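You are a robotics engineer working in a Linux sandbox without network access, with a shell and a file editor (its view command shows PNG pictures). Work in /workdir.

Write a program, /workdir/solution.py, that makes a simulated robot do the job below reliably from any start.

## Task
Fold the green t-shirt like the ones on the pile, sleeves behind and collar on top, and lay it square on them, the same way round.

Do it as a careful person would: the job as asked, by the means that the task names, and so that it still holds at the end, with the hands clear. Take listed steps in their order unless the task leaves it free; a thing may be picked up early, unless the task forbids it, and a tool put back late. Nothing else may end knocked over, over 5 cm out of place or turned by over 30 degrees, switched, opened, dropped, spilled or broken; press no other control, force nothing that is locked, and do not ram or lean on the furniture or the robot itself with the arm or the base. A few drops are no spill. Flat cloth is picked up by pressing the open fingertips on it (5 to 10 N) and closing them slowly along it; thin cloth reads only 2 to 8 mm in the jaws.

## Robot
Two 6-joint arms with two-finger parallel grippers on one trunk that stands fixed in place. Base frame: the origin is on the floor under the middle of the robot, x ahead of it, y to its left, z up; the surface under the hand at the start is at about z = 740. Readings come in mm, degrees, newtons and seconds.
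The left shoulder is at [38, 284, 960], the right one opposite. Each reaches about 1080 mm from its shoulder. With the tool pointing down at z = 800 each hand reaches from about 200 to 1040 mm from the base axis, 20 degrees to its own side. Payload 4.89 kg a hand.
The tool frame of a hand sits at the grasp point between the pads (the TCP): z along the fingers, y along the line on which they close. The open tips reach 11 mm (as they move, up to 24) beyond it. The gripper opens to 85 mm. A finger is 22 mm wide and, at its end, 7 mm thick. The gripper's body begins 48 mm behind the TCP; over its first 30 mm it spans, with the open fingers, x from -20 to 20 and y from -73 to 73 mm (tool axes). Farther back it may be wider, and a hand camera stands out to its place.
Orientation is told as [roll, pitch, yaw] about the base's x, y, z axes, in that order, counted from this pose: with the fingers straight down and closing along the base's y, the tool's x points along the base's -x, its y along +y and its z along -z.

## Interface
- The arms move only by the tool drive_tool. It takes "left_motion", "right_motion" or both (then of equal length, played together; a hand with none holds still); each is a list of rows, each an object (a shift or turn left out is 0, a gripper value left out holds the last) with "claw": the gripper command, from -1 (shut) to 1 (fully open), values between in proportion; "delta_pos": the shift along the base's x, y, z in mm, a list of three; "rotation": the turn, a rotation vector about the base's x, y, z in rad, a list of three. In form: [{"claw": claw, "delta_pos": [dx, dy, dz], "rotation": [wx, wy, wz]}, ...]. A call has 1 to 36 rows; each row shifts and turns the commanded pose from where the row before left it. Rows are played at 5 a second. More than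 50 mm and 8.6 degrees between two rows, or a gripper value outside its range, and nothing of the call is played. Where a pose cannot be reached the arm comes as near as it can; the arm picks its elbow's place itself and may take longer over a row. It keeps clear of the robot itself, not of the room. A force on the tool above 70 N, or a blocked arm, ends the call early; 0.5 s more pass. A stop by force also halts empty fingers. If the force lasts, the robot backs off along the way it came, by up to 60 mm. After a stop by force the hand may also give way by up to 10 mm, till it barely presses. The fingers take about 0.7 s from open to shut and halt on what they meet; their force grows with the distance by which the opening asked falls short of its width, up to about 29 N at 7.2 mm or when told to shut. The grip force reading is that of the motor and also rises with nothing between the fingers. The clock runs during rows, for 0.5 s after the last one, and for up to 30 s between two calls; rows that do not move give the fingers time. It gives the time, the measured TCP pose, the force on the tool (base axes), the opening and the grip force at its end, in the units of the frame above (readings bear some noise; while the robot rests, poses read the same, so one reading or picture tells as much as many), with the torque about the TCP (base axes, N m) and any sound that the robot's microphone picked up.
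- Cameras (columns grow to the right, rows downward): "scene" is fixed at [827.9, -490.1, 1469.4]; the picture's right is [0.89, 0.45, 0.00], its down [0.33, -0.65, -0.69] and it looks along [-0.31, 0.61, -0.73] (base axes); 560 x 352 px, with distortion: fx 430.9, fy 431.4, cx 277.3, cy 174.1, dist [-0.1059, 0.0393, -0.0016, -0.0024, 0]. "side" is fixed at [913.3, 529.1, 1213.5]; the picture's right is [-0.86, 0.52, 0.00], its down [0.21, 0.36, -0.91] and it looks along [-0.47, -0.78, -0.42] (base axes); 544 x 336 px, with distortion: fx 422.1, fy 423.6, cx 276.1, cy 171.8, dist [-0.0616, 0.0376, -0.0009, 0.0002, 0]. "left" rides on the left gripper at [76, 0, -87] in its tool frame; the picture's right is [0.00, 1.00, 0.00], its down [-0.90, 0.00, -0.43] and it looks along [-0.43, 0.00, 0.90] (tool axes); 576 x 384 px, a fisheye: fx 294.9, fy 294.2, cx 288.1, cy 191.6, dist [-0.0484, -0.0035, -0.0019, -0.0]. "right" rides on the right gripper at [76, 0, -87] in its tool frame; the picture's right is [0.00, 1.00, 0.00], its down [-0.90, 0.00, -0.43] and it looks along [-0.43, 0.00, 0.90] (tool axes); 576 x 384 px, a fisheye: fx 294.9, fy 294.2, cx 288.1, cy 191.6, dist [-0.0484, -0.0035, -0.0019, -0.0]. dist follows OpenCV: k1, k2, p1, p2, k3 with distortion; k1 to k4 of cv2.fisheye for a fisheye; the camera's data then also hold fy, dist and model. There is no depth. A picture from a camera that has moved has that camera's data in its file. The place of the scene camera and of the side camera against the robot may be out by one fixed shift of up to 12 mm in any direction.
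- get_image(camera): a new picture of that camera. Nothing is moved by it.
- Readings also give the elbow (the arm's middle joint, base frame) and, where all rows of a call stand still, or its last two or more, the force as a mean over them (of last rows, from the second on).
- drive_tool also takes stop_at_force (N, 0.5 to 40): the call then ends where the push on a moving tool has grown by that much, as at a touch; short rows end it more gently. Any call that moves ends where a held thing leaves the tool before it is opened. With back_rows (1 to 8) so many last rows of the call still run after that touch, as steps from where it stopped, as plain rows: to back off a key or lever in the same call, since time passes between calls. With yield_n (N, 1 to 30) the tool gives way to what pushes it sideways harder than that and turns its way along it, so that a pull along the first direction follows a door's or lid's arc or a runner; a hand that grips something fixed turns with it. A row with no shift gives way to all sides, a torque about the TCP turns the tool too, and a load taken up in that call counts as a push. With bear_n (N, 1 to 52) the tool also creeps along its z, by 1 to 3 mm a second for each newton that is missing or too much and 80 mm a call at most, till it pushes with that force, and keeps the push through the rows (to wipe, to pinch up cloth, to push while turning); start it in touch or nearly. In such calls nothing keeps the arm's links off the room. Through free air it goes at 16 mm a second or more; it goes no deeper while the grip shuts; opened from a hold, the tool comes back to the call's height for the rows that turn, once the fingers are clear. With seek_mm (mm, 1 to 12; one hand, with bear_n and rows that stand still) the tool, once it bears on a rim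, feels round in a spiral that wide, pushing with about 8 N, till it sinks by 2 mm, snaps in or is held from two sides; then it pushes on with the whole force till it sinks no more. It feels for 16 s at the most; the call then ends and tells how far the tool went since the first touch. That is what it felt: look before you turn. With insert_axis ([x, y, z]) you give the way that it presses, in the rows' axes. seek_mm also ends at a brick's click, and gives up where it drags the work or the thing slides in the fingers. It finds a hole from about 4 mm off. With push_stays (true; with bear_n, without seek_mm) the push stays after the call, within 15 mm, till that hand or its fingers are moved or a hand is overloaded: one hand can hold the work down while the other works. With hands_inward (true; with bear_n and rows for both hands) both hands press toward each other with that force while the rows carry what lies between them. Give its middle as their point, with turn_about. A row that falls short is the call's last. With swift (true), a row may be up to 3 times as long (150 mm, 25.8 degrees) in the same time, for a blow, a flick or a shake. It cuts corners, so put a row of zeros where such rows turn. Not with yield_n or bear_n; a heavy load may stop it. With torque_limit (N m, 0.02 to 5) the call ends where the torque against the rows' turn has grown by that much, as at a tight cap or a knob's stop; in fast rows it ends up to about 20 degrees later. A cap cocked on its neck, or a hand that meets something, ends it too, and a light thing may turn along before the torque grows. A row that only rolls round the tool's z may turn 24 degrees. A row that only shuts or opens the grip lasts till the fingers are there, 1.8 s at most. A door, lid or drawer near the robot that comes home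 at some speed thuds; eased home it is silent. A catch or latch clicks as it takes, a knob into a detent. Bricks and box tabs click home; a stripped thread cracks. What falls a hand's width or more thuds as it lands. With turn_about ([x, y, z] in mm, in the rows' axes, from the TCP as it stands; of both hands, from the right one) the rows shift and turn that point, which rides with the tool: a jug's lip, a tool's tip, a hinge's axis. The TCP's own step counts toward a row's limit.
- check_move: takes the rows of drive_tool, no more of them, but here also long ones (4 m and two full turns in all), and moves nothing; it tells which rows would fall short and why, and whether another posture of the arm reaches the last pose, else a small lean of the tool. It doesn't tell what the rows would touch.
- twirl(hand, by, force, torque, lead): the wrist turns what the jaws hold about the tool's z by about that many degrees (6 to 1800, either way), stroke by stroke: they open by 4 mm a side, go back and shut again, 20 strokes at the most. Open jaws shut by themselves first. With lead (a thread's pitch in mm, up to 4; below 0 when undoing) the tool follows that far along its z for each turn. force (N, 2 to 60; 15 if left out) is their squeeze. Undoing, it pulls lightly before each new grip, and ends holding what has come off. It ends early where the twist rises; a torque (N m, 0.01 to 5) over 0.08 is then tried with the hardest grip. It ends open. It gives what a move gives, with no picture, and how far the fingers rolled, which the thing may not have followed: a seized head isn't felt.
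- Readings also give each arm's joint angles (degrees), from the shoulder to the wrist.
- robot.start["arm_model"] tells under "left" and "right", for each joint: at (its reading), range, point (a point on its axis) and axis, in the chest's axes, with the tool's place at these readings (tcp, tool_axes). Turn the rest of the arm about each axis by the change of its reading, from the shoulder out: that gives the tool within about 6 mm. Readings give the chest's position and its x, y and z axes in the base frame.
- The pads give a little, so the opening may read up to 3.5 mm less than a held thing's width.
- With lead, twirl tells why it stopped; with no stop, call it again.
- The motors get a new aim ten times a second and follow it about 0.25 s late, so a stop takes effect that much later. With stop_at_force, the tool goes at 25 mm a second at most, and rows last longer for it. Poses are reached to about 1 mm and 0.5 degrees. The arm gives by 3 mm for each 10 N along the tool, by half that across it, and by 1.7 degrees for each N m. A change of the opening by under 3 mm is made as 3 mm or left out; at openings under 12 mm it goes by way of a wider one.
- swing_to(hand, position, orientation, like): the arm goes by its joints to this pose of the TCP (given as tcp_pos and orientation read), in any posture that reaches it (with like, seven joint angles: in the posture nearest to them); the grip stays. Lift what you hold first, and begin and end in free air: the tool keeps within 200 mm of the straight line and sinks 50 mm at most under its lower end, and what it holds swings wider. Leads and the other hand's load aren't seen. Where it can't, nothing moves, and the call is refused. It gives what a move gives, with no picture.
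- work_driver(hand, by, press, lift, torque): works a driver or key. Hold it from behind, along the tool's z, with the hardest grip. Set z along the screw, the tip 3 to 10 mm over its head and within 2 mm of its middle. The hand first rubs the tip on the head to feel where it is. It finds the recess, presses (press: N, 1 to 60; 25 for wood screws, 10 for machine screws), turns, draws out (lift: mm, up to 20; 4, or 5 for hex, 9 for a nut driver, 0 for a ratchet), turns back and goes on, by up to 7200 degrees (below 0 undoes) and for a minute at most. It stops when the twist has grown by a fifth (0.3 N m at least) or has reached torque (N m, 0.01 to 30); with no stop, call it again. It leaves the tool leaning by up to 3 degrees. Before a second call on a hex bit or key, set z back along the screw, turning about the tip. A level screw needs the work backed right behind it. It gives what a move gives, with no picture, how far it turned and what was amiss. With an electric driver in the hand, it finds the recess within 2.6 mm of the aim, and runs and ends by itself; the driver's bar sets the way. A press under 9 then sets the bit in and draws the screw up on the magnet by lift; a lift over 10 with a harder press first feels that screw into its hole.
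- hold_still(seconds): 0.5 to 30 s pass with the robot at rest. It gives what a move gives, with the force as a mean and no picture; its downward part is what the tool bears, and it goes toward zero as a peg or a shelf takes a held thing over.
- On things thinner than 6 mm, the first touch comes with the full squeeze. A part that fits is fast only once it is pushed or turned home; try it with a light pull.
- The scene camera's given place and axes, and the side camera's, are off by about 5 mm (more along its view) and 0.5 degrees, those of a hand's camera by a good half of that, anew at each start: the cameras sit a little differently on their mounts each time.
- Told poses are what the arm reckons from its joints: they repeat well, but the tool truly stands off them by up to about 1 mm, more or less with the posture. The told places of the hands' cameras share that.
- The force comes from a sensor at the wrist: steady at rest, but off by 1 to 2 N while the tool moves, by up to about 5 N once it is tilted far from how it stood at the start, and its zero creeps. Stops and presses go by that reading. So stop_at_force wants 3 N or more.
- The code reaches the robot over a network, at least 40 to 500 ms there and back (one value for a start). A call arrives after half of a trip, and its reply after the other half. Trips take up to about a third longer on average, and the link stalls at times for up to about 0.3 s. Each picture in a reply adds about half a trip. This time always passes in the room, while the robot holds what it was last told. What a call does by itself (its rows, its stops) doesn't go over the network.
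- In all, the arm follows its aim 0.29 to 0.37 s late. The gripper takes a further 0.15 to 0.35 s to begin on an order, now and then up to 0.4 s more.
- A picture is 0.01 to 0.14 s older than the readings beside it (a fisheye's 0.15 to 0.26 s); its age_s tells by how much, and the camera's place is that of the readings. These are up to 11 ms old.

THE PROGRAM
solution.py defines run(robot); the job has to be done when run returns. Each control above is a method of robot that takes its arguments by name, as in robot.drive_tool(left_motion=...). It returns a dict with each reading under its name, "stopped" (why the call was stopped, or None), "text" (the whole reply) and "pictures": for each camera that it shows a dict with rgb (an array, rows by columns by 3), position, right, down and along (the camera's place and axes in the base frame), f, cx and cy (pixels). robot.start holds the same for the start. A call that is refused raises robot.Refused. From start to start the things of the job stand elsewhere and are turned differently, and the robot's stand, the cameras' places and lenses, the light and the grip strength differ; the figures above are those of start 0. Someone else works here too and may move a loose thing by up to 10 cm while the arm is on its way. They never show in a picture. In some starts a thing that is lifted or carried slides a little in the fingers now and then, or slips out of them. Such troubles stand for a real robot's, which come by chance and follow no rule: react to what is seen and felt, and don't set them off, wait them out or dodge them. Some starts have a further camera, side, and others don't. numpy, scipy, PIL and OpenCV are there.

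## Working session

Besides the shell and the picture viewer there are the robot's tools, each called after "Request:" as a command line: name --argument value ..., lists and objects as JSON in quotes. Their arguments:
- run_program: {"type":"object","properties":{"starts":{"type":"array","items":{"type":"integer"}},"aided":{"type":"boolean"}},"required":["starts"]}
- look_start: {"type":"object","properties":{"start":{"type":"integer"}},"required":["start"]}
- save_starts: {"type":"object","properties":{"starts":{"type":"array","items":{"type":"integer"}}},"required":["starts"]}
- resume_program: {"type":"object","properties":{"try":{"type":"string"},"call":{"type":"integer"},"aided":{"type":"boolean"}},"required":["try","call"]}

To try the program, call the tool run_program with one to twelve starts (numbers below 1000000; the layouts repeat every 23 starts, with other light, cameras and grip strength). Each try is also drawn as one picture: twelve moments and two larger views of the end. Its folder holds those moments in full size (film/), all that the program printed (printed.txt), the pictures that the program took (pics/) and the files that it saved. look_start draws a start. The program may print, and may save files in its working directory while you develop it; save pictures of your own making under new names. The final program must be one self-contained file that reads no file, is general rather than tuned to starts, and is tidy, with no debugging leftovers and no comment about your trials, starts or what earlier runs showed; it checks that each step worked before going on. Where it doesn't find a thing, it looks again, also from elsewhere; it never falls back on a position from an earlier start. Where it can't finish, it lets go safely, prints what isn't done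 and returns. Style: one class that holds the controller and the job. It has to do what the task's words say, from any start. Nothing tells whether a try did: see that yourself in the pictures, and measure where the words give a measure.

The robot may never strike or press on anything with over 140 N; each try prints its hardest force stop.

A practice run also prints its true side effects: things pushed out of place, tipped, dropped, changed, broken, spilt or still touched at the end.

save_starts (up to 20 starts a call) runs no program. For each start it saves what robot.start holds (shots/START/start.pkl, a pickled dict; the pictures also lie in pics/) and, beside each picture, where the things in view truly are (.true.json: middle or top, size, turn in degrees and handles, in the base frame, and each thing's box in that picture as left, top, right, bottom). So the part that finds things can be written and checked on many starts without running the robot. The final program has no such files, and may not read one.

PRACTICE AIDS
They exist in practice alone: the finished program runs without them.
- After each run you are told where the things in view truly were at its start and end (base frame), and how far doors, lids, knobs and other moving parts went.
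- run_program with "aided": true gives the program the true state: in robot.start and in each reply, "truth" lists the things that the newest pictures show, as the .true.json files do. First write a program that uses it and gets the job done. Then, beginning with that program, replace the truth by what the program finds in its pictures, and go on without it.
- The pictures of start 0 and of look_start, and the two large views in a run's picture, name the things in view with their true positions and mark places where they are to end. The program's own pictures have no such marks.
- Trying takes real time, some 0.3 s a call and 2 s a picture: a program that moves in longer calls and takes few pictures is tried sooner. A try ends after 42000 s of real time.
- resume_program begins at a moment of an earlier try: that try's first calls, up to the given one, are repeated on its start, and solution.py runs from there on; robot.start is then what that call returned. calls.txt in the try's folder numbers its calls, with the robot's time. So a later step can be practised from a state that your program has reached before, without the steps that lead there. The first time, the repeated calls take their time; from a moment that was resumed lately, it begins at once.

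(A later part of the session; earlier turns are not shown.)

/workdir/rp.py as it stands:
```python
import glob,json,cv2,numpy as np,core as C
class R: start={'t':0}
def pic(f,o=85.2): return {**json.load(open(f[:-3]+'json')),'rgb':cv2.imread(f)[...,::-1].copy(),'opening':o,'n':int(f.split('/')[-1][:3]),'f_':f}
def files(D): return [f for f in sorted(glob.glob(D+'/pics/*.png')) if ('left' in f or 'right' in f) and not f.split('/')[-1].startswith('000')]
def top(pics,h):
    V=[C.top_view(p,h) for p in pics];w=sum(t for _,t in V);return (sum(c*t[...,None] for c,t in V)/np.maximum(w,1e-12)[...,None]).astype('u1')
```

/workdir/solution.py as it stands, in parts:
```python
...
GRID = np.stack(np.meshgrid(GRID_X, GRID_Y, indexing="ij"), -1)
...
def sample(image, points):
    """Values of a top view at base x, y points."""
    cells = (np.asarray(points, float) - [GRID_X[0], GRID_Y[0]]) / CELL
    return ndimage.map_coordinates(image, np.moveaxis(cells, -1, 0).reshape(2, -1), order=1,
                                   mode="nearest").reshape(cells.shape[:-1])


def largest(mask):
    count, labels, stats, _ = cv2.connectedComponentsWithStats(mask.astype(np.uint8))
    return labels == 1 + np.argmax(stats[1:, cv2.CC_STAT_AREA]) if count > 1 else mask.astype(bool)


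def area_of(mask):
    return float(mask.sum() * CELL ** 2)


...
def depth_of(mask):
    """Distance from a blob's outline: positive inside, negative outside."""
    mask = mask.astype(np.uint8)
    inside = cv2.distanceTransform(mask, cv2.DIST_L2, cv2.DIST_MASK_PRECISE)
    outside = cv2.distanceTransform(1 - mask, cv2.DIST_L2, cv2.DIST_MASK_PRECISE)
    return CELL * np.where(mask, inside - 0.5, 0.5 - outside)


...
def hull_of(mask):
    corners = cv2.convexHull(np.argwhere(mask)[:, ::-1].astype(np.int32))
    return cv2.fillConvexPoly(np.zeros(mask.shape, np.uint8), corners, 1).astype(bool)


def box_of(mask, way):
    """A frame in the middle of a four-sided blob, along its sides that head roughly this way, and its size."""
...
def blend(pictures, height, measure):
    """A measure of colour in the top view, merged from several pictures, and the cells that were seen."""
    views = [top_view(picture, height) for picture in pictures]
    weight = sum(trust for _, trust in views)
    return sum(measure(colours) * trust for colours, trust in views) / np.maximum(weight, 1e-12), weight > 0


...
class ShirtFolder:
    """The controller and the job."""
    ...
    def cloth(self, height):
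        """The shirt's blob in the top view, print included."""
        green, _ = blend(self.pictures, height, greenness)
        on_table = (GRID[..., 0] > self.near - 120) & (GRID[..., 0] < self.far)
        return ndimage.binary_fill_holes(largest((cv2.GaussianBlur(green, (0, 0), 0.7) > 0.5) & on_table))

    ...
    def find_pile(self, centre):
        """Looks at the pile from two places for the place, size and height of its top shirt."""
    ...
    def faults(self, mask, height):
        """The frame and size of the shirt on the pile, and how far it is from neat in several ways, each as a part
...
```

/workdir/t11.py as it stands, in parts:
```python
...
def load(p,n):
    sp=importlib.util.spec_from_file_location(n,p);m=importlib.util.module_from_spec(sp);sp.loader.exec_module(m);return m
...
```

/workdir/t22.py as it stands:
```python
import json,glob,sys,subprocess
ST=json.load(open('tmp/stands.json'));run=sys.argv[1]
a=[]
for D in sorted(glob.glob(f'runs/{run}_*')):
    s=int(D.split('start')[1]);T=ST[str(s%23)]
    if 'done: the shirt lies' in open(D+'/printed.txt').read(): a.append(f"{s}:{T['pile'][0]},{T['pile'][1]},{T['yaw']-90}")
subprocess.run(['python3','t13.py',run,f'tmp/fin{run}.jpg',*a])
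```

Request:
run_program --starts '[301,302,304,305,306,307,311,312,315,318,319,321]'

```text
start 301: the program ran to its end; ended at 239 s after 129 calls; force stops 0; side effects: none; picture: runs/018_start301/film.png
truly, at the start (base frame, mm): green t-shirt middle [771.0, -96.0, 766.0], its own corners (two of the hem, then the upper outer ends) [[790.0, -100.0, 741.0], [748.0, -48.0, 741.0], [721.0, -15.0, 745.0], [847.0, -159.0, 741.0]], the middle of its top edge [755.0, 18.0, 741.0], 24% lying open; folded red t-shirt middle [764.0, -507.0, 771.0], turned -105.0 degrees; folded blue t-shirt middle [773.0, -507.0, 750.0], turned -107.0 degrees
truly, at the end (base frame, mm): green t-shirt middle [744.0, -510.0, 797.0], its own corners (two of the hem, then the upper outer ends) [[849.0, -495.0, 787.0], [805.0, -581.0, 786.0], [813.0, -506.0, 803.0], [749.0, -511.0, 801.0]], the middle of its top edge [856.0, -526.0, 783.0], 27% lying open
truly, parts that move: white cake box lid flap turns from 90 (shut) to 0 (open) degrees: 0 at the start, 0 to 0 on the way, 0 at the end; white cake box right lid wing turns from 90 (shut) to 0 (open) degrees: 0 at the start, 0 to 0 on the way, 0 at the end; white cake box lid turns from 90 (shut) to 0 (open) degrees: 0 at the start, 0 to 0 on the way, 0 at the end; white cake box left lid wing turns from 90 (shut) to 0 (open) degrees: 0 at the start, 0 to 0 on the way, 0 at the end
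14 s: spreading the shirt
46 s: spreading the shirt
77 s: fold 1 of 3
98 s: fold 2 of 3
117 s: fold 3 of 3
169 s: laying it on the pile
239 s: done: the shirt lies folded on the pile

start 302: the program ran to its end; ended at 442 s after 211 calls; force stops 0; side effects: none; picture: runs/018_start302/film.png
truly, at the start (base frame, mm): green t-shirt middle [758.0, 242.0, 766.0], its own corners (two of the hem, then the upper outer ends) [[775.0, 236.0, 741.0], [740.0, 293.0, 741.0], [718.0, 328.0, 745.0], [825.0, 170.0, 741.0]], the middle of its top edge [755.0, 357.0, 741.0], 24% lying open; folded red t-shirt middle [804.0, -118.0, 771.0], turned -83.0 degrees; folded blue t-shirt middle [816.0, -109.0, 750.0], turned -86.0 degrees
truly, at the end (base frame, mm): green t-shirt middle [802.0, -122.0, 796.0], its own corners (two of the hem, then the upper outer ends) [[847.0, -67.0, 786.0], [889.0, -186.0, 783.0], [871.0, -100.0, 787.0], [861.0, -121.0, 793.0]], the middle of its top edge [926.0, -121.0, 777.0], 31% lying open; white cake box left lid wing middle [596.0, -522.0, 741.0], turned to 0.0 degrees (shut 90.0, open 0.0)
truly, parts that move: white cake box lid flap turns from 90 (shut) to 0 (open) degrees: 0 at the start, 0 to 0 on the way, 0 at the end; white cake box right lid wing turns from 90 (shut) to 0 (open) degrees: 0 at the start, 0 to 0 on the way, 0 at the end; white cake box lid turns from 90 (shut) to 0 (open) degrees: 0 at the start, 0 to 0 on the way, 0 at the end; white cake box left lid wing turns from 90 (shut) to 0 (open) degrees: 0 at the start, 0 to 0 on the way, 0 at the end
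14 s: spreading the shirt
49 s: spreading the shirt
82 s: spreading the shirt
114 s: spreading the shirt
150 s: spreading the shirt
182 s: spreading the shirt
218 s: spreading the shirt
251 s: spreading the shirt
286 s: fold 1 of 3
306 s: spreading the shirt
338 s: fold 1 of 3
357 s: fold 2 of 3
375 s: fold 3 of 3
403 s: laying it on the pile
442 s: done: the shirt lies folded on the pile

start 304: the program ran to its end; ended at 226 s after 116 calls; force stops 0; side effects: none; picture: runs/018_start304/film.png
truly, at the start (base frame, mm): green t-shirt middle [801.0, -78.0, 766.0], its own corners (two of the hem, then the upper outer ends) [[817.0, -88.0, 741.0], [795.0, -25.0, 741.0], [780.0, 14.0, 745.0], [852.0, -163.0, 741.0]], the middle of its top edge [822.0, 35.0, 741.0], 24% lying open; folded red t-shirt middle [750.0, -385.0, 771.0], turned -102.0 degrees; folded blue t-shirt middle [760.0, -386.0, 750.0], turned -105.0 degrees
truly, at the end (base frame, mm): green t-shirt middle [743.0, -384.0, 796.0], its own corners (two of the hem, then the upper outer ends) [[822.0, -352.0, 785.0], [806.0, -465.0, 785.0], [805.0, -357.0, 807.0], [757.0, -371.0, 798.0]], the middle of its top edge [863.0, -397.0, 780.0], 28% lying open
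truly, parts that move: white cake box lid flap turns from 90 (shut) to 0 (open) degrees: 0 at the start, 0 to 0 on the way, 0 at the end; white cake box right lid wing turns from 90 (shut) to 0 (open) degrees: 0 at the start, 0 to 0 on the way, 0 at the end; white cake box lid turns from 90 (shut) to 0 (open) degrees: 0 at the start, 0 to 0 on the way, 0 at the end; white cake box left lid wing turns from 90 (shut) to 0 (open) degrees: 0 at the start, 0 to 0 on the way, 0 at the end
15 s: spreading the shirt
53 s: spreading the shirt
84 s: fold 1 of 3
107 s: fold 2 of 3
129 s: fold 3 of 3
171 s: laying it on the pile
226 s: done: the shirt lies folded on the pile

start 305: the program ran to its end; ended at 243 s after 117 calls; force stops 0; side effects: none; picture: runs/018_start305/film.png
truly, at the start (base frame, mm): green t-shirt middle [737.0, -37.0, 766.0], its own corners (two of the hem, then the upper outer ends) [[754.0, -44.0, 741.0], [722.0, 14.0, 741.0], [701.0, 51.0, 745.0], [801.0, -112.0, 741.0]], the middle of its top edge [740.0, 78.0, 741.0], 24% lying open; folded red t-shirt middle [808.0, -502.0, 771.0], turned -64.0 degrees; folded blue t-shirt middle [815.0, -497.0, 750.0], turned -67.0 degrees
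truly, at the end (base frame, mm): green t-shirt middle [790.0, -509.0, 798.0], its own corners (two of the hem, then the upper outer ends) [[830.0, -457.0, 794.0], [884.0, -495.0, 788.0], [818.0, -542.0, 807.0], [791.0, -478.0, 806.0]], the middle of its top edge [884.0, -455.0, 783.0], 26% lying open
truly, parts that move: white cake box lid flap turns from 90 (shut) to 0 (open) degrees: 0 at the start, 0 to 0 on the way, 0 at the end; white cake box right lid wing turns from 90 (shut) to 0 (open) degrees: 0 at the start, 0 to 0 on the way, 0 at the end; white cake box lid turns from 90 (shut) to 0 (open) degrees: 0 at the start, 0 to 0 on the way, 0 at the end; white cake box left lid wing turns from 90 (shut) to 0 (open) degrees: 0 at the start, 0 to 0 on the way, 0 at the end; white cake box right back ear turns from 90 (shut) to 0 (open) degrees: 0 at the start, 0 to 0 on the way, 0 at the end; white cake box back wall turns from 90 (shut) to 0 (open) degrees: -0 at the start, -0 to -0 on the way, -0 at the end
16 s: spreading the shirt
56 s: spreading the shirt
91 s: fold 1 of 3
112 s: fold 2 of 3
135 s: fold 3 of 3
181 s: laying it on the pile
243 s: done: the shirt lies folded on the pile

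start 306: the program ran to its end; ended at 250 s after 116 calls; force stops 0; side effects: none; picture: runs/018_start306/film.png
truly, at the start (base frame, mm): green t-shirt middle [780.0, -72.0, 766.0], its own corners (two of the hem, then the upper outer ends) [[794.0, -85.0, 741.0], [785.0, -18.0, 741.0], [779.0, 23.0, 745.0], [812.0, -165.0, 741.0]], the middle of its top edge [825.0, 34.0, 741.0], 24% lying open; folded red t-shirt middle [722.0, -379.0, 771.0], turned -101.0 degrees; folded blue t-shirt middle [732.0, -381.0, 750.0], turned -103.0 degrees
truly, at the end (base frame, mm): green t-shirt middle [710.0, -388.0, 796.0], its own corners (two of the hem, then the upper outer ends) [[789.0, -349.0, 787.0], [770.0, -464.0, 783.0], [765.0, -374.0, 795.0], [735.0, -401.0, 793.0]], the middle of its top edge [831.0, -407.0, 782.0], 30% lying open
truly, parts that move: white cake box lid flap turns from 90 (shut) to 0 (open) degrees: 0 at the start, 0 to 0 on the way, 0 at the end; white cake box right lid wing turns from 90 (shut) to 0 (open) degrees: 0 at the start, 0 to 0 on the way, 0 at the end; white cake box lid turns from 90 (shut) to 0 (open) degrees: 0 at the start, 0 to 0 on the way, 0 at the end; white cake box left lid wing turns from 90 (shut) to 0 (open) degrees: 0 at the start, 0 to 0 on the way, 0 at the end
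17 s: spreading the shirt
56 s: spreading the shirt
93 s: fold 1 of 3
116 s: fold 2 of 3
140 s: fold 3 of 3
187 s: laying it on the pile
250 s: done: the shirt lies folded on the pile

start 307: the program ran to its end; ended at 238 s after 116 calls; force stops 0; side effects: none; picture: runs/018_start307/film.png
truly, at the start (base frame, mm): green t-shirt middle [707.0, 48.0, 766.0], its own corners (two of the hem, then the upper outer ends) [[721.0, 34.0, 741.0], [713.0, 101.0, 741.0], [707.0, 143.0, 745.0], [738.0, -46.0, 741.0]], the middle of its top edge [753.0, 153.0, 741.0], 24% lying open; folded red t-shirt middle [790.0, -412.0, 771.0], turned -77.0 degrees; folded blue t-shirt middle [801.0, -399.0, 750.0], turned -80.0 degrees
truly, at the end (base frame, mm): green t-shirt middle [778.0, -414.0, 795.0], its own corners (two of the hem, then the upper outer ends) [[842.0, -351.0, 787.0], [876.0, -445.0, 786.0], [816.0, -466.0, 799.0], [799.0, -363.0, 799.0]], the middle of its top edge [893.0, -374.0, 783.0], 28% lying open
truly, parts that move: white cake box lid flap turns from 90 (shut) to 0 (open) degrees: 0 at the start, 0 to 0 on the way, 0 at the end; white cake box lid turns from 90 (shut) to 0 (open) degrees: 0 at the start, 0 to 0 on the way, 0 at the end; white cake box right lid wing turns from 90 (shut) to 0 (open) degrees: 0 at the start, 0 to 0 on the way, 0 at the end; white cake box left lid wing turns from 90 (shut) to 0 (open) degrees: 0 at the start, 0 to 0 on the way, 0 at the end; white cake box right back ear turns from 90 (shut) to 0 (open) degrees: 0 at the start, 0 to 0 on the way, 0 at the end; white cake box back wall turns from 90 (shut) to 0 (open) degrees: -0 at the start, -0 to -0 on the way, -0 at the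 end; white cake box left back ear turns from 90 (shut) to 0 (open) degrees: 0 at the start, 0 to 0 on the way, 0 at the end
15 s: spreading the shirt
56 s: spreading the shirt
89 s: fold 1 of 3
114 s: fold 2 of 3
134 s: fold 3 of 3
178 s: laying it on the pile
238 s: done: the shirt lies folded on the pile

start 311: the program ran to its end; ended at 221 s after 116 calls; force stops 0; side effects: none; picture: runs/018_start311/film.png
truly, at the start (base frame, mm): green t-shirt middle [823.0, -26.0, 766.0], its own corners (two of the hem, then the upper outer ends) [[839.0, -37.0, 741.0], [820.0, 27.0, 741.0], [807.0, 68.0, 745.0], [869.0, -113.0, 741.0]], the middle of its top edge [851.0, 86.0, 741.0], 24% lying open; folded red t-shirt middle [822.0, -338.0, 771.0], turned -116.0 degrees; folded blue t-shirt middle [831.0, -334.0, 750.0], turned -119.0 degrees
truly, at the end (base frame, mm): green t-shirt middle [815.0, -335.0, 795.0], its own corners (two of the hem, then the upper outer ends) [[929.0, -275.0, 783.0], [869.0, -402.0, 794.0], [815.0, -402.0, 807.0], [867.0, -325.0, 787.0]], the middle of its top edge [925.0, -369.0, 783.0], 29% lying open
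truly, parts that move: white cake box lid flap turns from 90 (shut) to 0 (open) degrees: 0 at the start, 0 to 0 on the way, 0 at the end; white cake box right lid wing turns from 90 (shut) to 0 (open) degrees: 0 at the start, 0 to 0 on the way, 0 at the end
15 s: spreading the shirt
52 s: spreading the shirt
83 s: fold 1 of 3
103 s: fold 2 of 3
124 s: fold 3 of 3
165 s: laying it on the pile
221 s: done: the shirt lies folded on the pile

start 312: the program ran to its end; ended at 206 s after 117 calls; force stops 0; side effects: none; picture: runs/018_start312/film.png
truly, at the start (base frame, mm): green t-shirt middle [746.0, -29.0, 766.0], its own corners (two of the hem, then the upper outer ends) [[765.0, -33.0, 741.0], [723.0, 19.0, 741.0], [697.0, 52.0, 745.0], [822.0, -93.0, 741.0]], the middle of its top edge [730.0, 85.0, 741.0], 24% lying open; folded red t-shirt middle [721.0, -354.0, 771.0], turned -115.0 degrees; folded blue t-shirt middle [730.0, -350.0, 750.0], turned -117.0 degrees
truly, at the end (base frame, mm): green t-shirt middle [714.0, -349.0, 796.0], its own corners (two of the hem, then the upper outer ends) [[810.0, -335.0, 786.0], [755.0, -400.0, 786.0], [738.0, -428.0, 797.0], [786.0, -315.0, 796.0]], the middle of its top edge [829.0, -394.0, 777.0], 29% lying open
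truly, parts that move: white cake box lid flap turns from 90 (shut) to 0 (open) degrees: 0 at the start, 0 to 0 on the way, 0 at the end
13 s: spreading the shirt
45 s: spreading the shirt
77 s: fold 1 of 3
95 s: fold 2 of 3
112 s: fold 3 of 3
151 s: laying it on the pile
206 s: done: the shirt lies folded on the pile

start 315: the program ran to its end; ended at 187 s after 96 calls; force stops 0; side effects: none; picture: runs/018_start315/film.png
truly, at the start (base frame, mm): green t-shirt middle [744.0, -60.0, 766.0], its own corners (two of the hem, then the upper outer ends) [[762.0, -65.0, 741.0], [722.0, -11.0, 741.0], [697.0, 22.0, 745.0], [817.0, -126.0, 741.0]], the middle of its top edge [731.0, 54.0, 741.0], 24% lying open; folded red t-shirt middle [613.0, -367.0, 771.0], turned -107.0 degrees; folded blue t-shirt middle [622.0, -365.0, 750.0], turned -110.0 degrees
truly, at the end (base frame, mm): green t-shirt middle [598.0, -363.0, 797.0], its own corners (two of the hem, then the upper outer ends) [[709.0, -328.0, 786.0], [642.0, -413.0, 799.0], [650.0, -369.0, 801.0], [600.0, -371.0, 795.0]], the middle of its top edge [701.0, -403.0, 784.0], 29% lying open; folded red t-shirt middle [613.0, -367.0, 771.0], turned -107.0 degrees; folded blue t-shirt middle [622.0, -365.0, 750.0], turned -110.0 degrees
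truly, parts that move: white cake box lid flap turns from 90 (shut) to 0 (open) degrees: 0 at the start, 0 to 0 on the way, 0 at the end; white cake box left lid wing turns from 90 (shut) to 0 (open) degrees: 0 at the start, 0 to 0 on the way, 0 at the end; white cake box lid turns from 90 (shut) to 0 (open) degrees: 0 at the start, 0 to 0 on the way, 0 at the end
14 s: spreading the shirt
45 s: spreading the shirt
77 s: fold 1 of 3
97 s: fold 2 of 3
118 s: fold 3 of 3
146 s: laying it on the pile
187 s: done: the shirt lies folded on the pile

start 318: the program ran to its end; ended at 226 s after 116 calls; force stops 0; side effects: none; picture: runs/018_start318/film.png
truly, at the start (base frame, mm): green t-shirt middle [720.0, 63.0, 766.0], its own corners (two of the hem, then the upper outer ends) [[739.0, 60.0, 741.0], [694.0, 109.0, 741.0], [665.0, 140.0, 745.0], [800.0, 5.0, 741.0]], the middle of its top edge [696.0, 175.0, 741.0], 24% lying open; folded red t-shirt middle [730.0, -425.0, 771.0], turned -87.0 degrees
truly, at the end (base frame, mm): green t-shirt middle [724.0, -431.0, 795.0], its own corners (two of the hem, then the upper outer ends) [[795.0, -364.0, 789.0], [801.0, -471.0, 785.0], [781.0, -405.0, 800.0], [737.0, -403.0, 798.0]], the middle of its top edge [843.0, -423.0, 783.0], 28% lying open
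truly, parts that move: white cake box lid flap turns from 90 (shut) to 0 (open) degrees: 0 at the start, 0 to 0 on the way, 0 at the end; white cake box right lid wing turns from 90 (shut) to 0 (open) degrees: 0 at the start, 0 to 0 on the way, 0 at the end; white cake box lid turns from 90 (shut) to 0 (open) degrees: 0 at the start, 0 to 0 on the way, 0 at the end; white cake box left lid wing turns from 90 (shut) to 0 (open) degrees: 0 at the start, 0 to 0 on the way, 0 at the end; white cake box right back ear turns from 90 (shut) to 0 (open) degrees: 0 at the start, 0 to 0 on the way, 0 at the end; white cake box back wall turns from 90 (shut) to 0 (open) degrees: -0 at the start, -0 to -0 on the way, -0 at the end; white cake box left back ear turns from 90 (shut) to 0 (open) degrees: 0 at the start, 0 to 0 on the way, 0 at the end
15 s: spreading the shirt
48 s: spreading the shirt
80 s: fold 1 of 3
104 s: fold 2 of 3
125 s: fold 3 of 3
168 s: laying it on the pile
226 s: done: the shirt lies folded on the pile

start 319: the program ran to its end; ended at 195 s after 102 calls; force stops 0; side effects: none; picture: runs/018_start319/film.png
truly, at the start (base frame, mm): green t-shirt middle [583.0, 400.0, 766.0], its own corners (two of the hem, then the upper outer ends) [[599.0, 388.0, 741.0], [582.0, 453.0, 741.0], [571.0, 494.0, 745.0], [626.0, 310.0, 741.0]], the middle of its top edge [615.0, 510.0, 741.0], 24% lying open; folded red t-shirt middle [590.0, 20.0, 771.0], turned -75.0 degrees; folded blue t-shirt middle [599.0, 33.0, 750.0], turned -78.0 degrees; white cake box lid flap middle [507.0, -309.0, 741.0], turned to 0.0 degrees (shut 90.0, open 0.0)
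truly, at the end (base frame, mm): green t-shirt middle [580.0, 14.0, 797.0], its own corners (two of the hem, then the upper outer ends) [[640.0, 58.0, 797.0], [655.0, -10.0, 801.0], [630.0, 36.0, 800.0], [605.0, 15.0, 787.0]], the middle of its top edge [691.0, 44.0, 783.0], 27% lying open; white cake box left lid wing middle [396.0, -422.0, 741.0], turned to 0.0 degrees (shut 90.0, open 0.0); white cake box lid middle [507.0, -425.0, 741.0], turned to 0.0 degrees (shut 90.0, open 0.0); white cake box left back ear middle [387.0, -546.0, 741.0], turned to 0.0 degrees (shut 90.0, open 0.0); white cake box back wall middle [507.0, -546.0, 741.0], turned to -0.0 degrees (shut 90.0, open 0.0); white cake box lid flap middle [507.0, -309.0, 741.0], turned to 0.0 degrees (shut 90.0, open 0.0); white cake box right lid wing middle [618.0, -422.0, 741.0], turned to 0.0 degrees (shut 90.0, open 0.0); white cake box right back ear middle [627.0, -546.0, 741.0], turned to 0.0 degrees (shut 90.0, open 0.0)
truly, parts that move: white cake box lid flap turns from 90 (shut) to 0 (open) degrees: 0 at the start, 0 to 0 on the way, 0 at the end; white cake box left lid wing turns from 90 (shut) to 0 (open) degrees: 0 at the start, 0 to 0 on the way, 0 at the end; white cake box lid turns from 90 (shut) to 0 (open) degrees: 0 at the start, 0 to 0 on the way, 0 at the end; white cake box left back ear turns from 90 (shut) to 0 (open) degrees: 0 at the start, 0 to 0 on the way, 0 at the end; white cake box back wall turns from 90 (shut) to 0 (open) degrees: -0 at the start, -0 to -0 on the way, -0 at the end; white cake box right lid wing turns from 90 (shut) to 0 (open) degrees: 0 at the start, 0 to 0 on the way, 0 at the end; white cake box right back ear turns from 90 (shut) to 0 (open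) degrees: 0 at the start, 0 to 0 on the way, 0 at the end
12 s: spreading the shirt
50 s: spreading the shirt
79 s: fold 1 of 3
96 s: setback: a hand did not get where it was sent
100 s: fold 2 of 3
132 s: fold 3 of 3
160 s: laying it on the pile
195 s: done: the shirt lies folded on the pile

start 321: the program ran to its end; ended at 191 s after 96 calls; force stops 0; side effects: none; picture: runs/018_start321/film.png
truly, at the start (base frame, mm): green t-shirt middle [481.0, -69.0, 766.0], its own corners (two of the hem, then the upper outer ends) [[497.0, -79.0, 741.0], [476.0, -16.0, 741.0], [462.0, 24.0, 745.0], [530.0, -155.0, 741.0]], the middle of its top edge [504.0, 43.0, 741.0], 24% lying open; folded red t-shirt middle [483.0, -488.0, 771.0], turned -121.0 degrees; folded blue t-shirt middle [491.0, -485.0, 750.0], turned -124.0 degrees
truly, at the end (base frame, mm): green t-shirt middle [487.0, -483.0, 795.0], its own corners (two of the hem, then the upper outer ends) [[600.0, -484.0, 788.0], [522.0, -569.0, 792.0], [509.0, -492.0, 803.0], [514.0, -470.0, 796.0]], the middle of its top edge [581.0, -542.0, 783.0], 28% lying open; folded red t-shirt middle [483.0, -488.0, 771.0], turned -121.0 degrees; folded blue t-shirt middle [491.0, -485.0, 750.0], turned -124.0 degrees
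truly, parts that move: white cake box lid flap turns from 90 (shut) to 0 (open) degrees: 0 at the start, 0 to 0 on the way, 0 at the end; white cake box lid turns from 90 (shut) to 0 (open) degrees: 0 at the start, 0 to 0 on the way, 0 at the end; white cake box right lid wing turns from 90 (shut) to 0 (open) degrees: 0 at the start, 0 to 0 on the way, 0 at the end; white cake box left lid wing turns from 90 (shut) to 0 (open) degrees: 0 at the start, 0 to 0 on the way, 0 at the end; white cake box right back ear turns from 90 (shut) to 0 (open) degrees: 0 at the start, 0 to 0 on the way, 0 at the end; white cake box back wall turns from 90 (shut) to 0 (open) degrees: -0 at the start, -0 to -0 on the way, -0 at the end
14 s: spreading the shirt
49 s: spreading the shirt
81 s: fold 1 of 3
100 s: fold 2 of 3
121 s: fold 3 of 3
150 s: laying it on the pile
191 s: done: the shirt lies folded on the pile
```

```bash
cd /workdir; cmp solution.py runs/018_start301/solution.py && echo same; python3 t22.py 018; cat > t26.py <<'E'
from rp import *
import sys
# green stack against the red top shirt as seen just before the lay (same camera, so its error cancels)
ST=json.load(open('tmp/stands.json'))
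for D in sorted(glob.glob(f'runs/{sys.argv[1]}_*')):
    s=int(D.split('start')[1]);T=ST[str(s%23)];fs=files(D);f=C.ShirtFolder(R);f.near,f.far=T['near'],T['near']+700;f.look_at_pile=lambda c:None
    looks=[];i=4
    while i<len(fs)-1:
        if 'right' in fs[i] and 'right' in fs[i+1] and all(1080<pic(x)['position'][2]<1180 for x in fs[i:i+2]): looks.append([pic(x) for x in fs[i:i+2]]);i+=2
        else: i+=1
    red=[C.area_of(C.largest(C.blend(P,780,C.redness)[0]>.5))>2.5e4 for P in looks];k=max(j for j,r in enumerate(red) if r)
    f.pictures=looks[k];f.find_pile(C.GRID[C.largest(C.blend(looks[k],760,C.redness)[0]>.5)].mean(0));f.pictures=looks[k+1];m=f.cloth(f.pile_top+14);fr,size,F=f.faults(m,f.pile_top+14);v=list(F.values())
    f.pictures=looks[-1];m2=f.cloth(f.pile_top+14);fr2,size2=C.box_of(C.hull_of(m2),f.pile[2])
    r=cv2.morphologyEx(np.uint8(C.blend(f.pictures,f.pile_top-10,C.redness)[0]>.5),cv2.MORPH_OPEN,np.ones((3,3)))>0
    print(s,'size',size.round().astype(int),'edges %.0f askew %.1f juts %.0f size-off %.0f sticks %.0f print-off %.0f'%(v[0]*25,v[1]*10,v[2]*25,v[3]*25,v[6]*15,v[7]*25),'| at end: red beyond green %.0f'%(-C.sample(C.depth_of(C.hull_of(m2)),C.GRID[r]).min() if r.any() else 0),'turn vs start %.1f'%(fr2[2]-T['yaw']))
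E
python3 t26.py 018
```

```text
same
301 size [218 176] turn 1.8 outermost vs pile edge [collar,left,fold,right] [-16 -10   4  11] sticks 7 fill 0.95
302 size [232 197] turn -6.1 outermost vs pile edge [collar,left,fold,right] [ 1  5 -4 16] sticks 5 fill 0.90
304 size [218 184] turn 4.7 outermost vs pile edge [collar,left,fold,right] [-5  3 -4  2] sticks 6 fill 0.94
305 size [224 173] turn 4.1 outermost vs pile edge [collar,left,fold,right] [-12   4  11  -8] sticks 5 fill 0.93
306 size [224 196] turn -0.2 outermost vs pile edge [collar,left,fold,right] [ -4 -10  -3  22] sticks 3 fill 0.93
307 size [224 185] turn 4.1 outermost vs pile edge [collar,left,fold,right] [-5 12 -2 -2] sticks 8 fill 0.92
311 size [220 190] turn 11.4 outermost vs pile edge [collar,left,fold,right] [-2 19 -1  4] sticks 5 fill 0.94
312 size [227 182] turn 4.6 outermost vs pile edge [collar,left,fold,right] [ 2  5  1 -2] sticks 5 fill 0.93
315 size [221 192] turn -3.6 outermost vs pile edge [collar,left,fold,right] [-23   8   8  11] sticks 7 fill 0.91
318 size [223 187] turn -1.4 outermost vs pile edge [collar,left,fold,right] [-2 -6 -8 12] sticks 4 fill 0.92
319 size [224 182] turn -1.0 outermost vs pile edge [collar,left,fold,right] [-8 -4 -1  5] sticks 5 fill 0.93
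321 size [216 191] turn -1.0 outermost vs pile edge [collar,left,fold,right] [  0   5 -15   7] sticks 5 fill 0.93
301 size [218 177] edges 8 askew 0.3 juts 5 size-off 8 sticks 7 print-off 8 | at end: red beyond green 5 turn vs start 1.7
302 size [232 197] edges 9 askew 6.8 juts 20 size-off 13 sticks 5 print-off 8 | at end: red beyond green 6 turn vs start -6.1
304 size [217 184] edges 8 askew 0.7 juts 6 size-off 9 sticks 5 print-off 3 | at end: red beyond green 9 turn vs start 4.7
305 size [224 173] edges 10 askew 1.6 juts 3 size-off 10 sticks 5 print-off 2 | at end: red beyond green 0 turn vs start 4.1
306 size [222 197] edges 13 askew 4.6 juts 20 size-off 14 sticks 3 print-off 2 | at end: red beyond green 5 turn vs start -0.1
307 size [225 185] edges 4 askew 1.2 juts 11 size-off 1 sticks 8 print-off 7 | at end: red beyond green 0 turn vs start 4.1
311 size [220 190] edges 5 askew 1.9 juts 10 size-off 8 sticks 4 print-off 8 | at end: red beyond green 5 turn vs start 11.5
312 size [230 183] edges 12 askew 0.6 juts 12 size-off 2 sticks 5 print-off 5 | at end: red beyond green 7 turn vs start 4.8
315 size [222 191] edges 6 askew 3.5 juts 16 size-off 9 sticks 8 print-off 4 | at end: red beyond green 0 turn vs start -3.3
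318 size [223 187] edges 7 askew 5.2 juts 16 size-off 3 sticks 5 print-off 3 | at end: red beyond green 0 turn vs start -1.8
319 size [226 182] edges 3 askew 1.4 juts 8 size-off 1 sticks 5 print-off 5 | at end: red beyond green 0 turn vs start -1.1
321 size [217 191] edges 15 askew 0.9 juts 9 size-off 12 sticks 5 print-off 4 | at end: red beyond green 12 turn vs start -0.9
```

View /workdir/tmp/fin018.jpg

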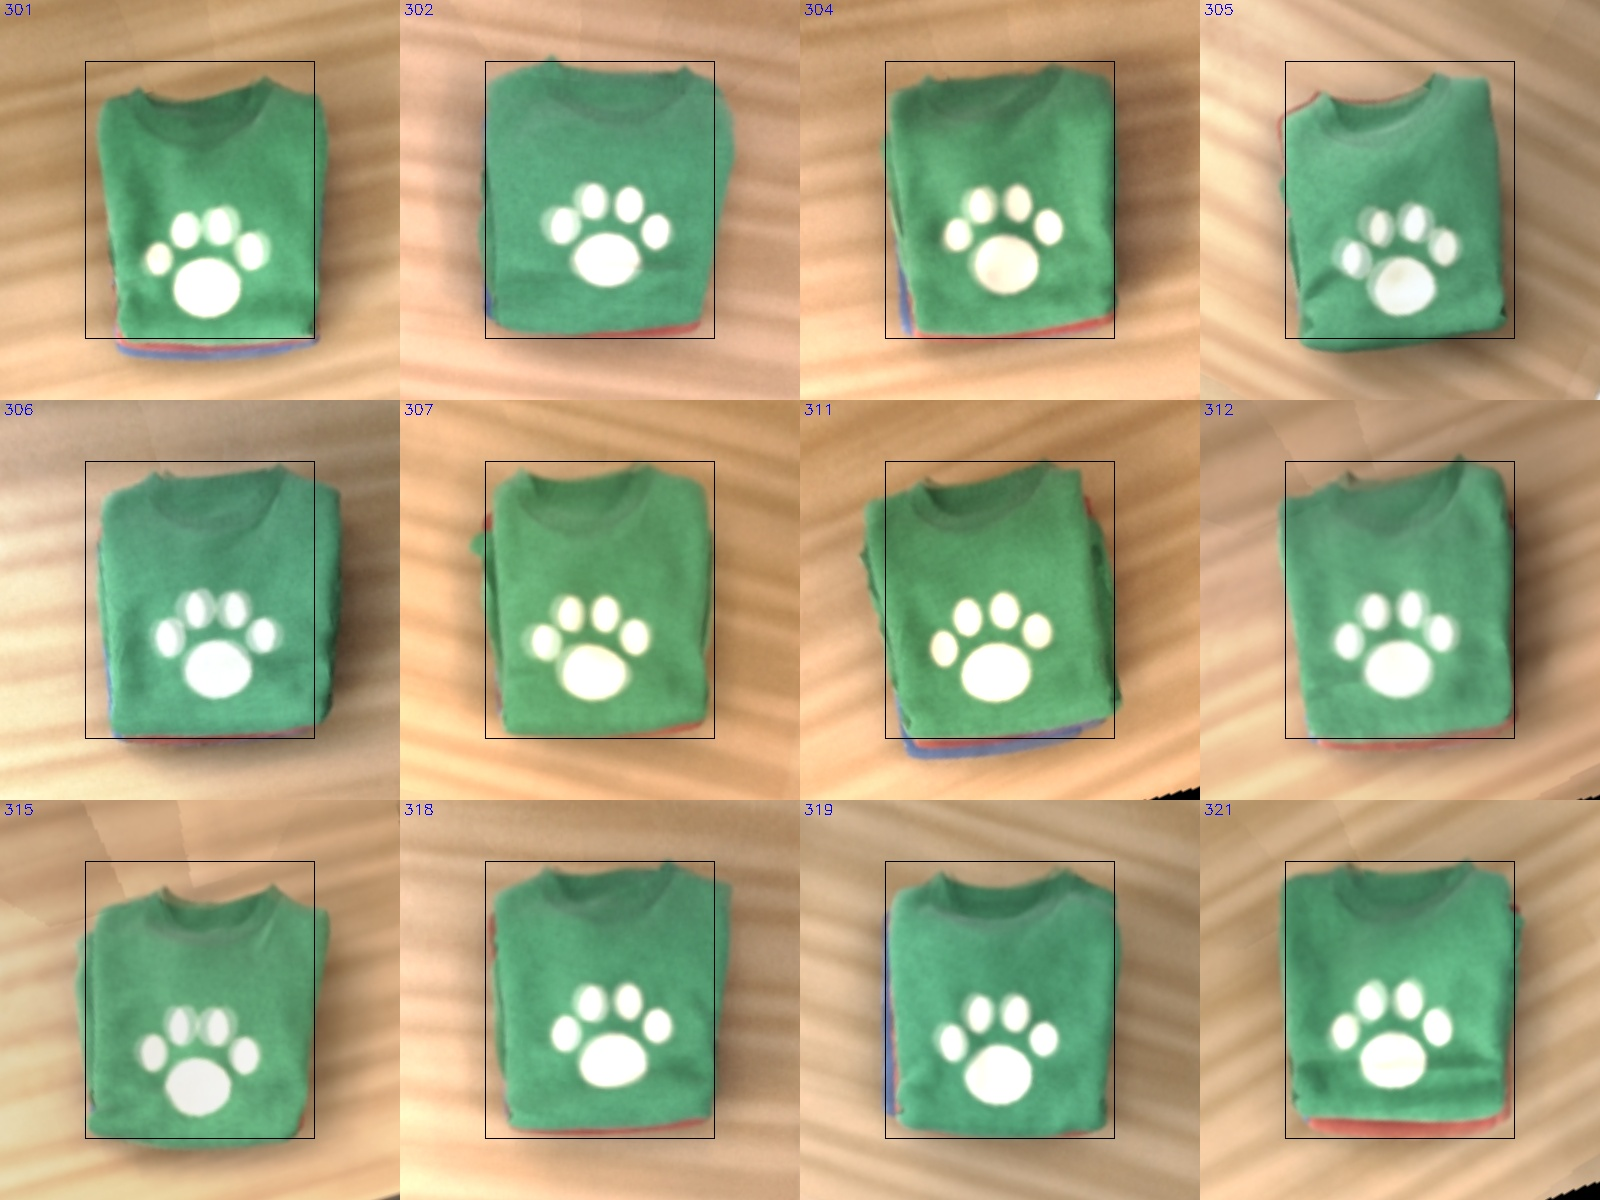

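```bash
cd /workdir && cmp solution.py tmp/core_018.py && echo identical && python3 -m py_compile solution.py && echo compiles && wc -l solution.py && grep -nE '^(class|def|import|from) ' solution.py && echo '--- file access / truth / debug ---' && grep -nE 'open\(|pickle|imwrite|imread|np\.(load|save)|truth|\.true\.json|TODO|DEBUG' solution.py; echo '--- prints ---'; grep -n 'print(' solution.py
```

```text
identical
compiles
1160 solution.py
7:import itertools
9:import cv2
10:import numpy as np
11:from scipy import ndimage, optimize
12:from scipy.spatial.transform import Rotation
25:def unit(degrees):
29:def heading(vector):
33:def wrap(degrees, period=360.0):
37:def claw_for(opening):
41:def place_of(cells):
46:def sample(image, points):
53:def largest(mask):
58:def area_of(mask):
62:def outline_of(mask):
75:def depth_of(mask):
83:def to_base(frame, along, across=0.0):
88:def to_frame(frame, points):
92:def points_along(polygon, spacing=6.0):
98:def hull_of(mask):
103:def box_of(mask, way):
116:def corners_of(frame, size):
120:def fit_shape(mask, polygon, headings, held=None):
153:def pixels_of(picture, points):
163:def free_of_fingers(picture, opening):
175:def top_view(picture, height):
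187:def greenness(colours):
192:def redness(colours):
197:def whiteness(colours, cloth):
201:def brightness(colours):
205:def warmth(colours):
210:def blend(pictures, height, measure):
217:def turn_of(poses):
224:def arm_balls(hand, poses):
258:def room_between(left, right, radii):
264:class ShirtFolder:
1159:def run(robot):
--- file access / truth / debug ---
--- prints ---
296:        print(f"{self.state['t']:.0f} s: {text}")
```

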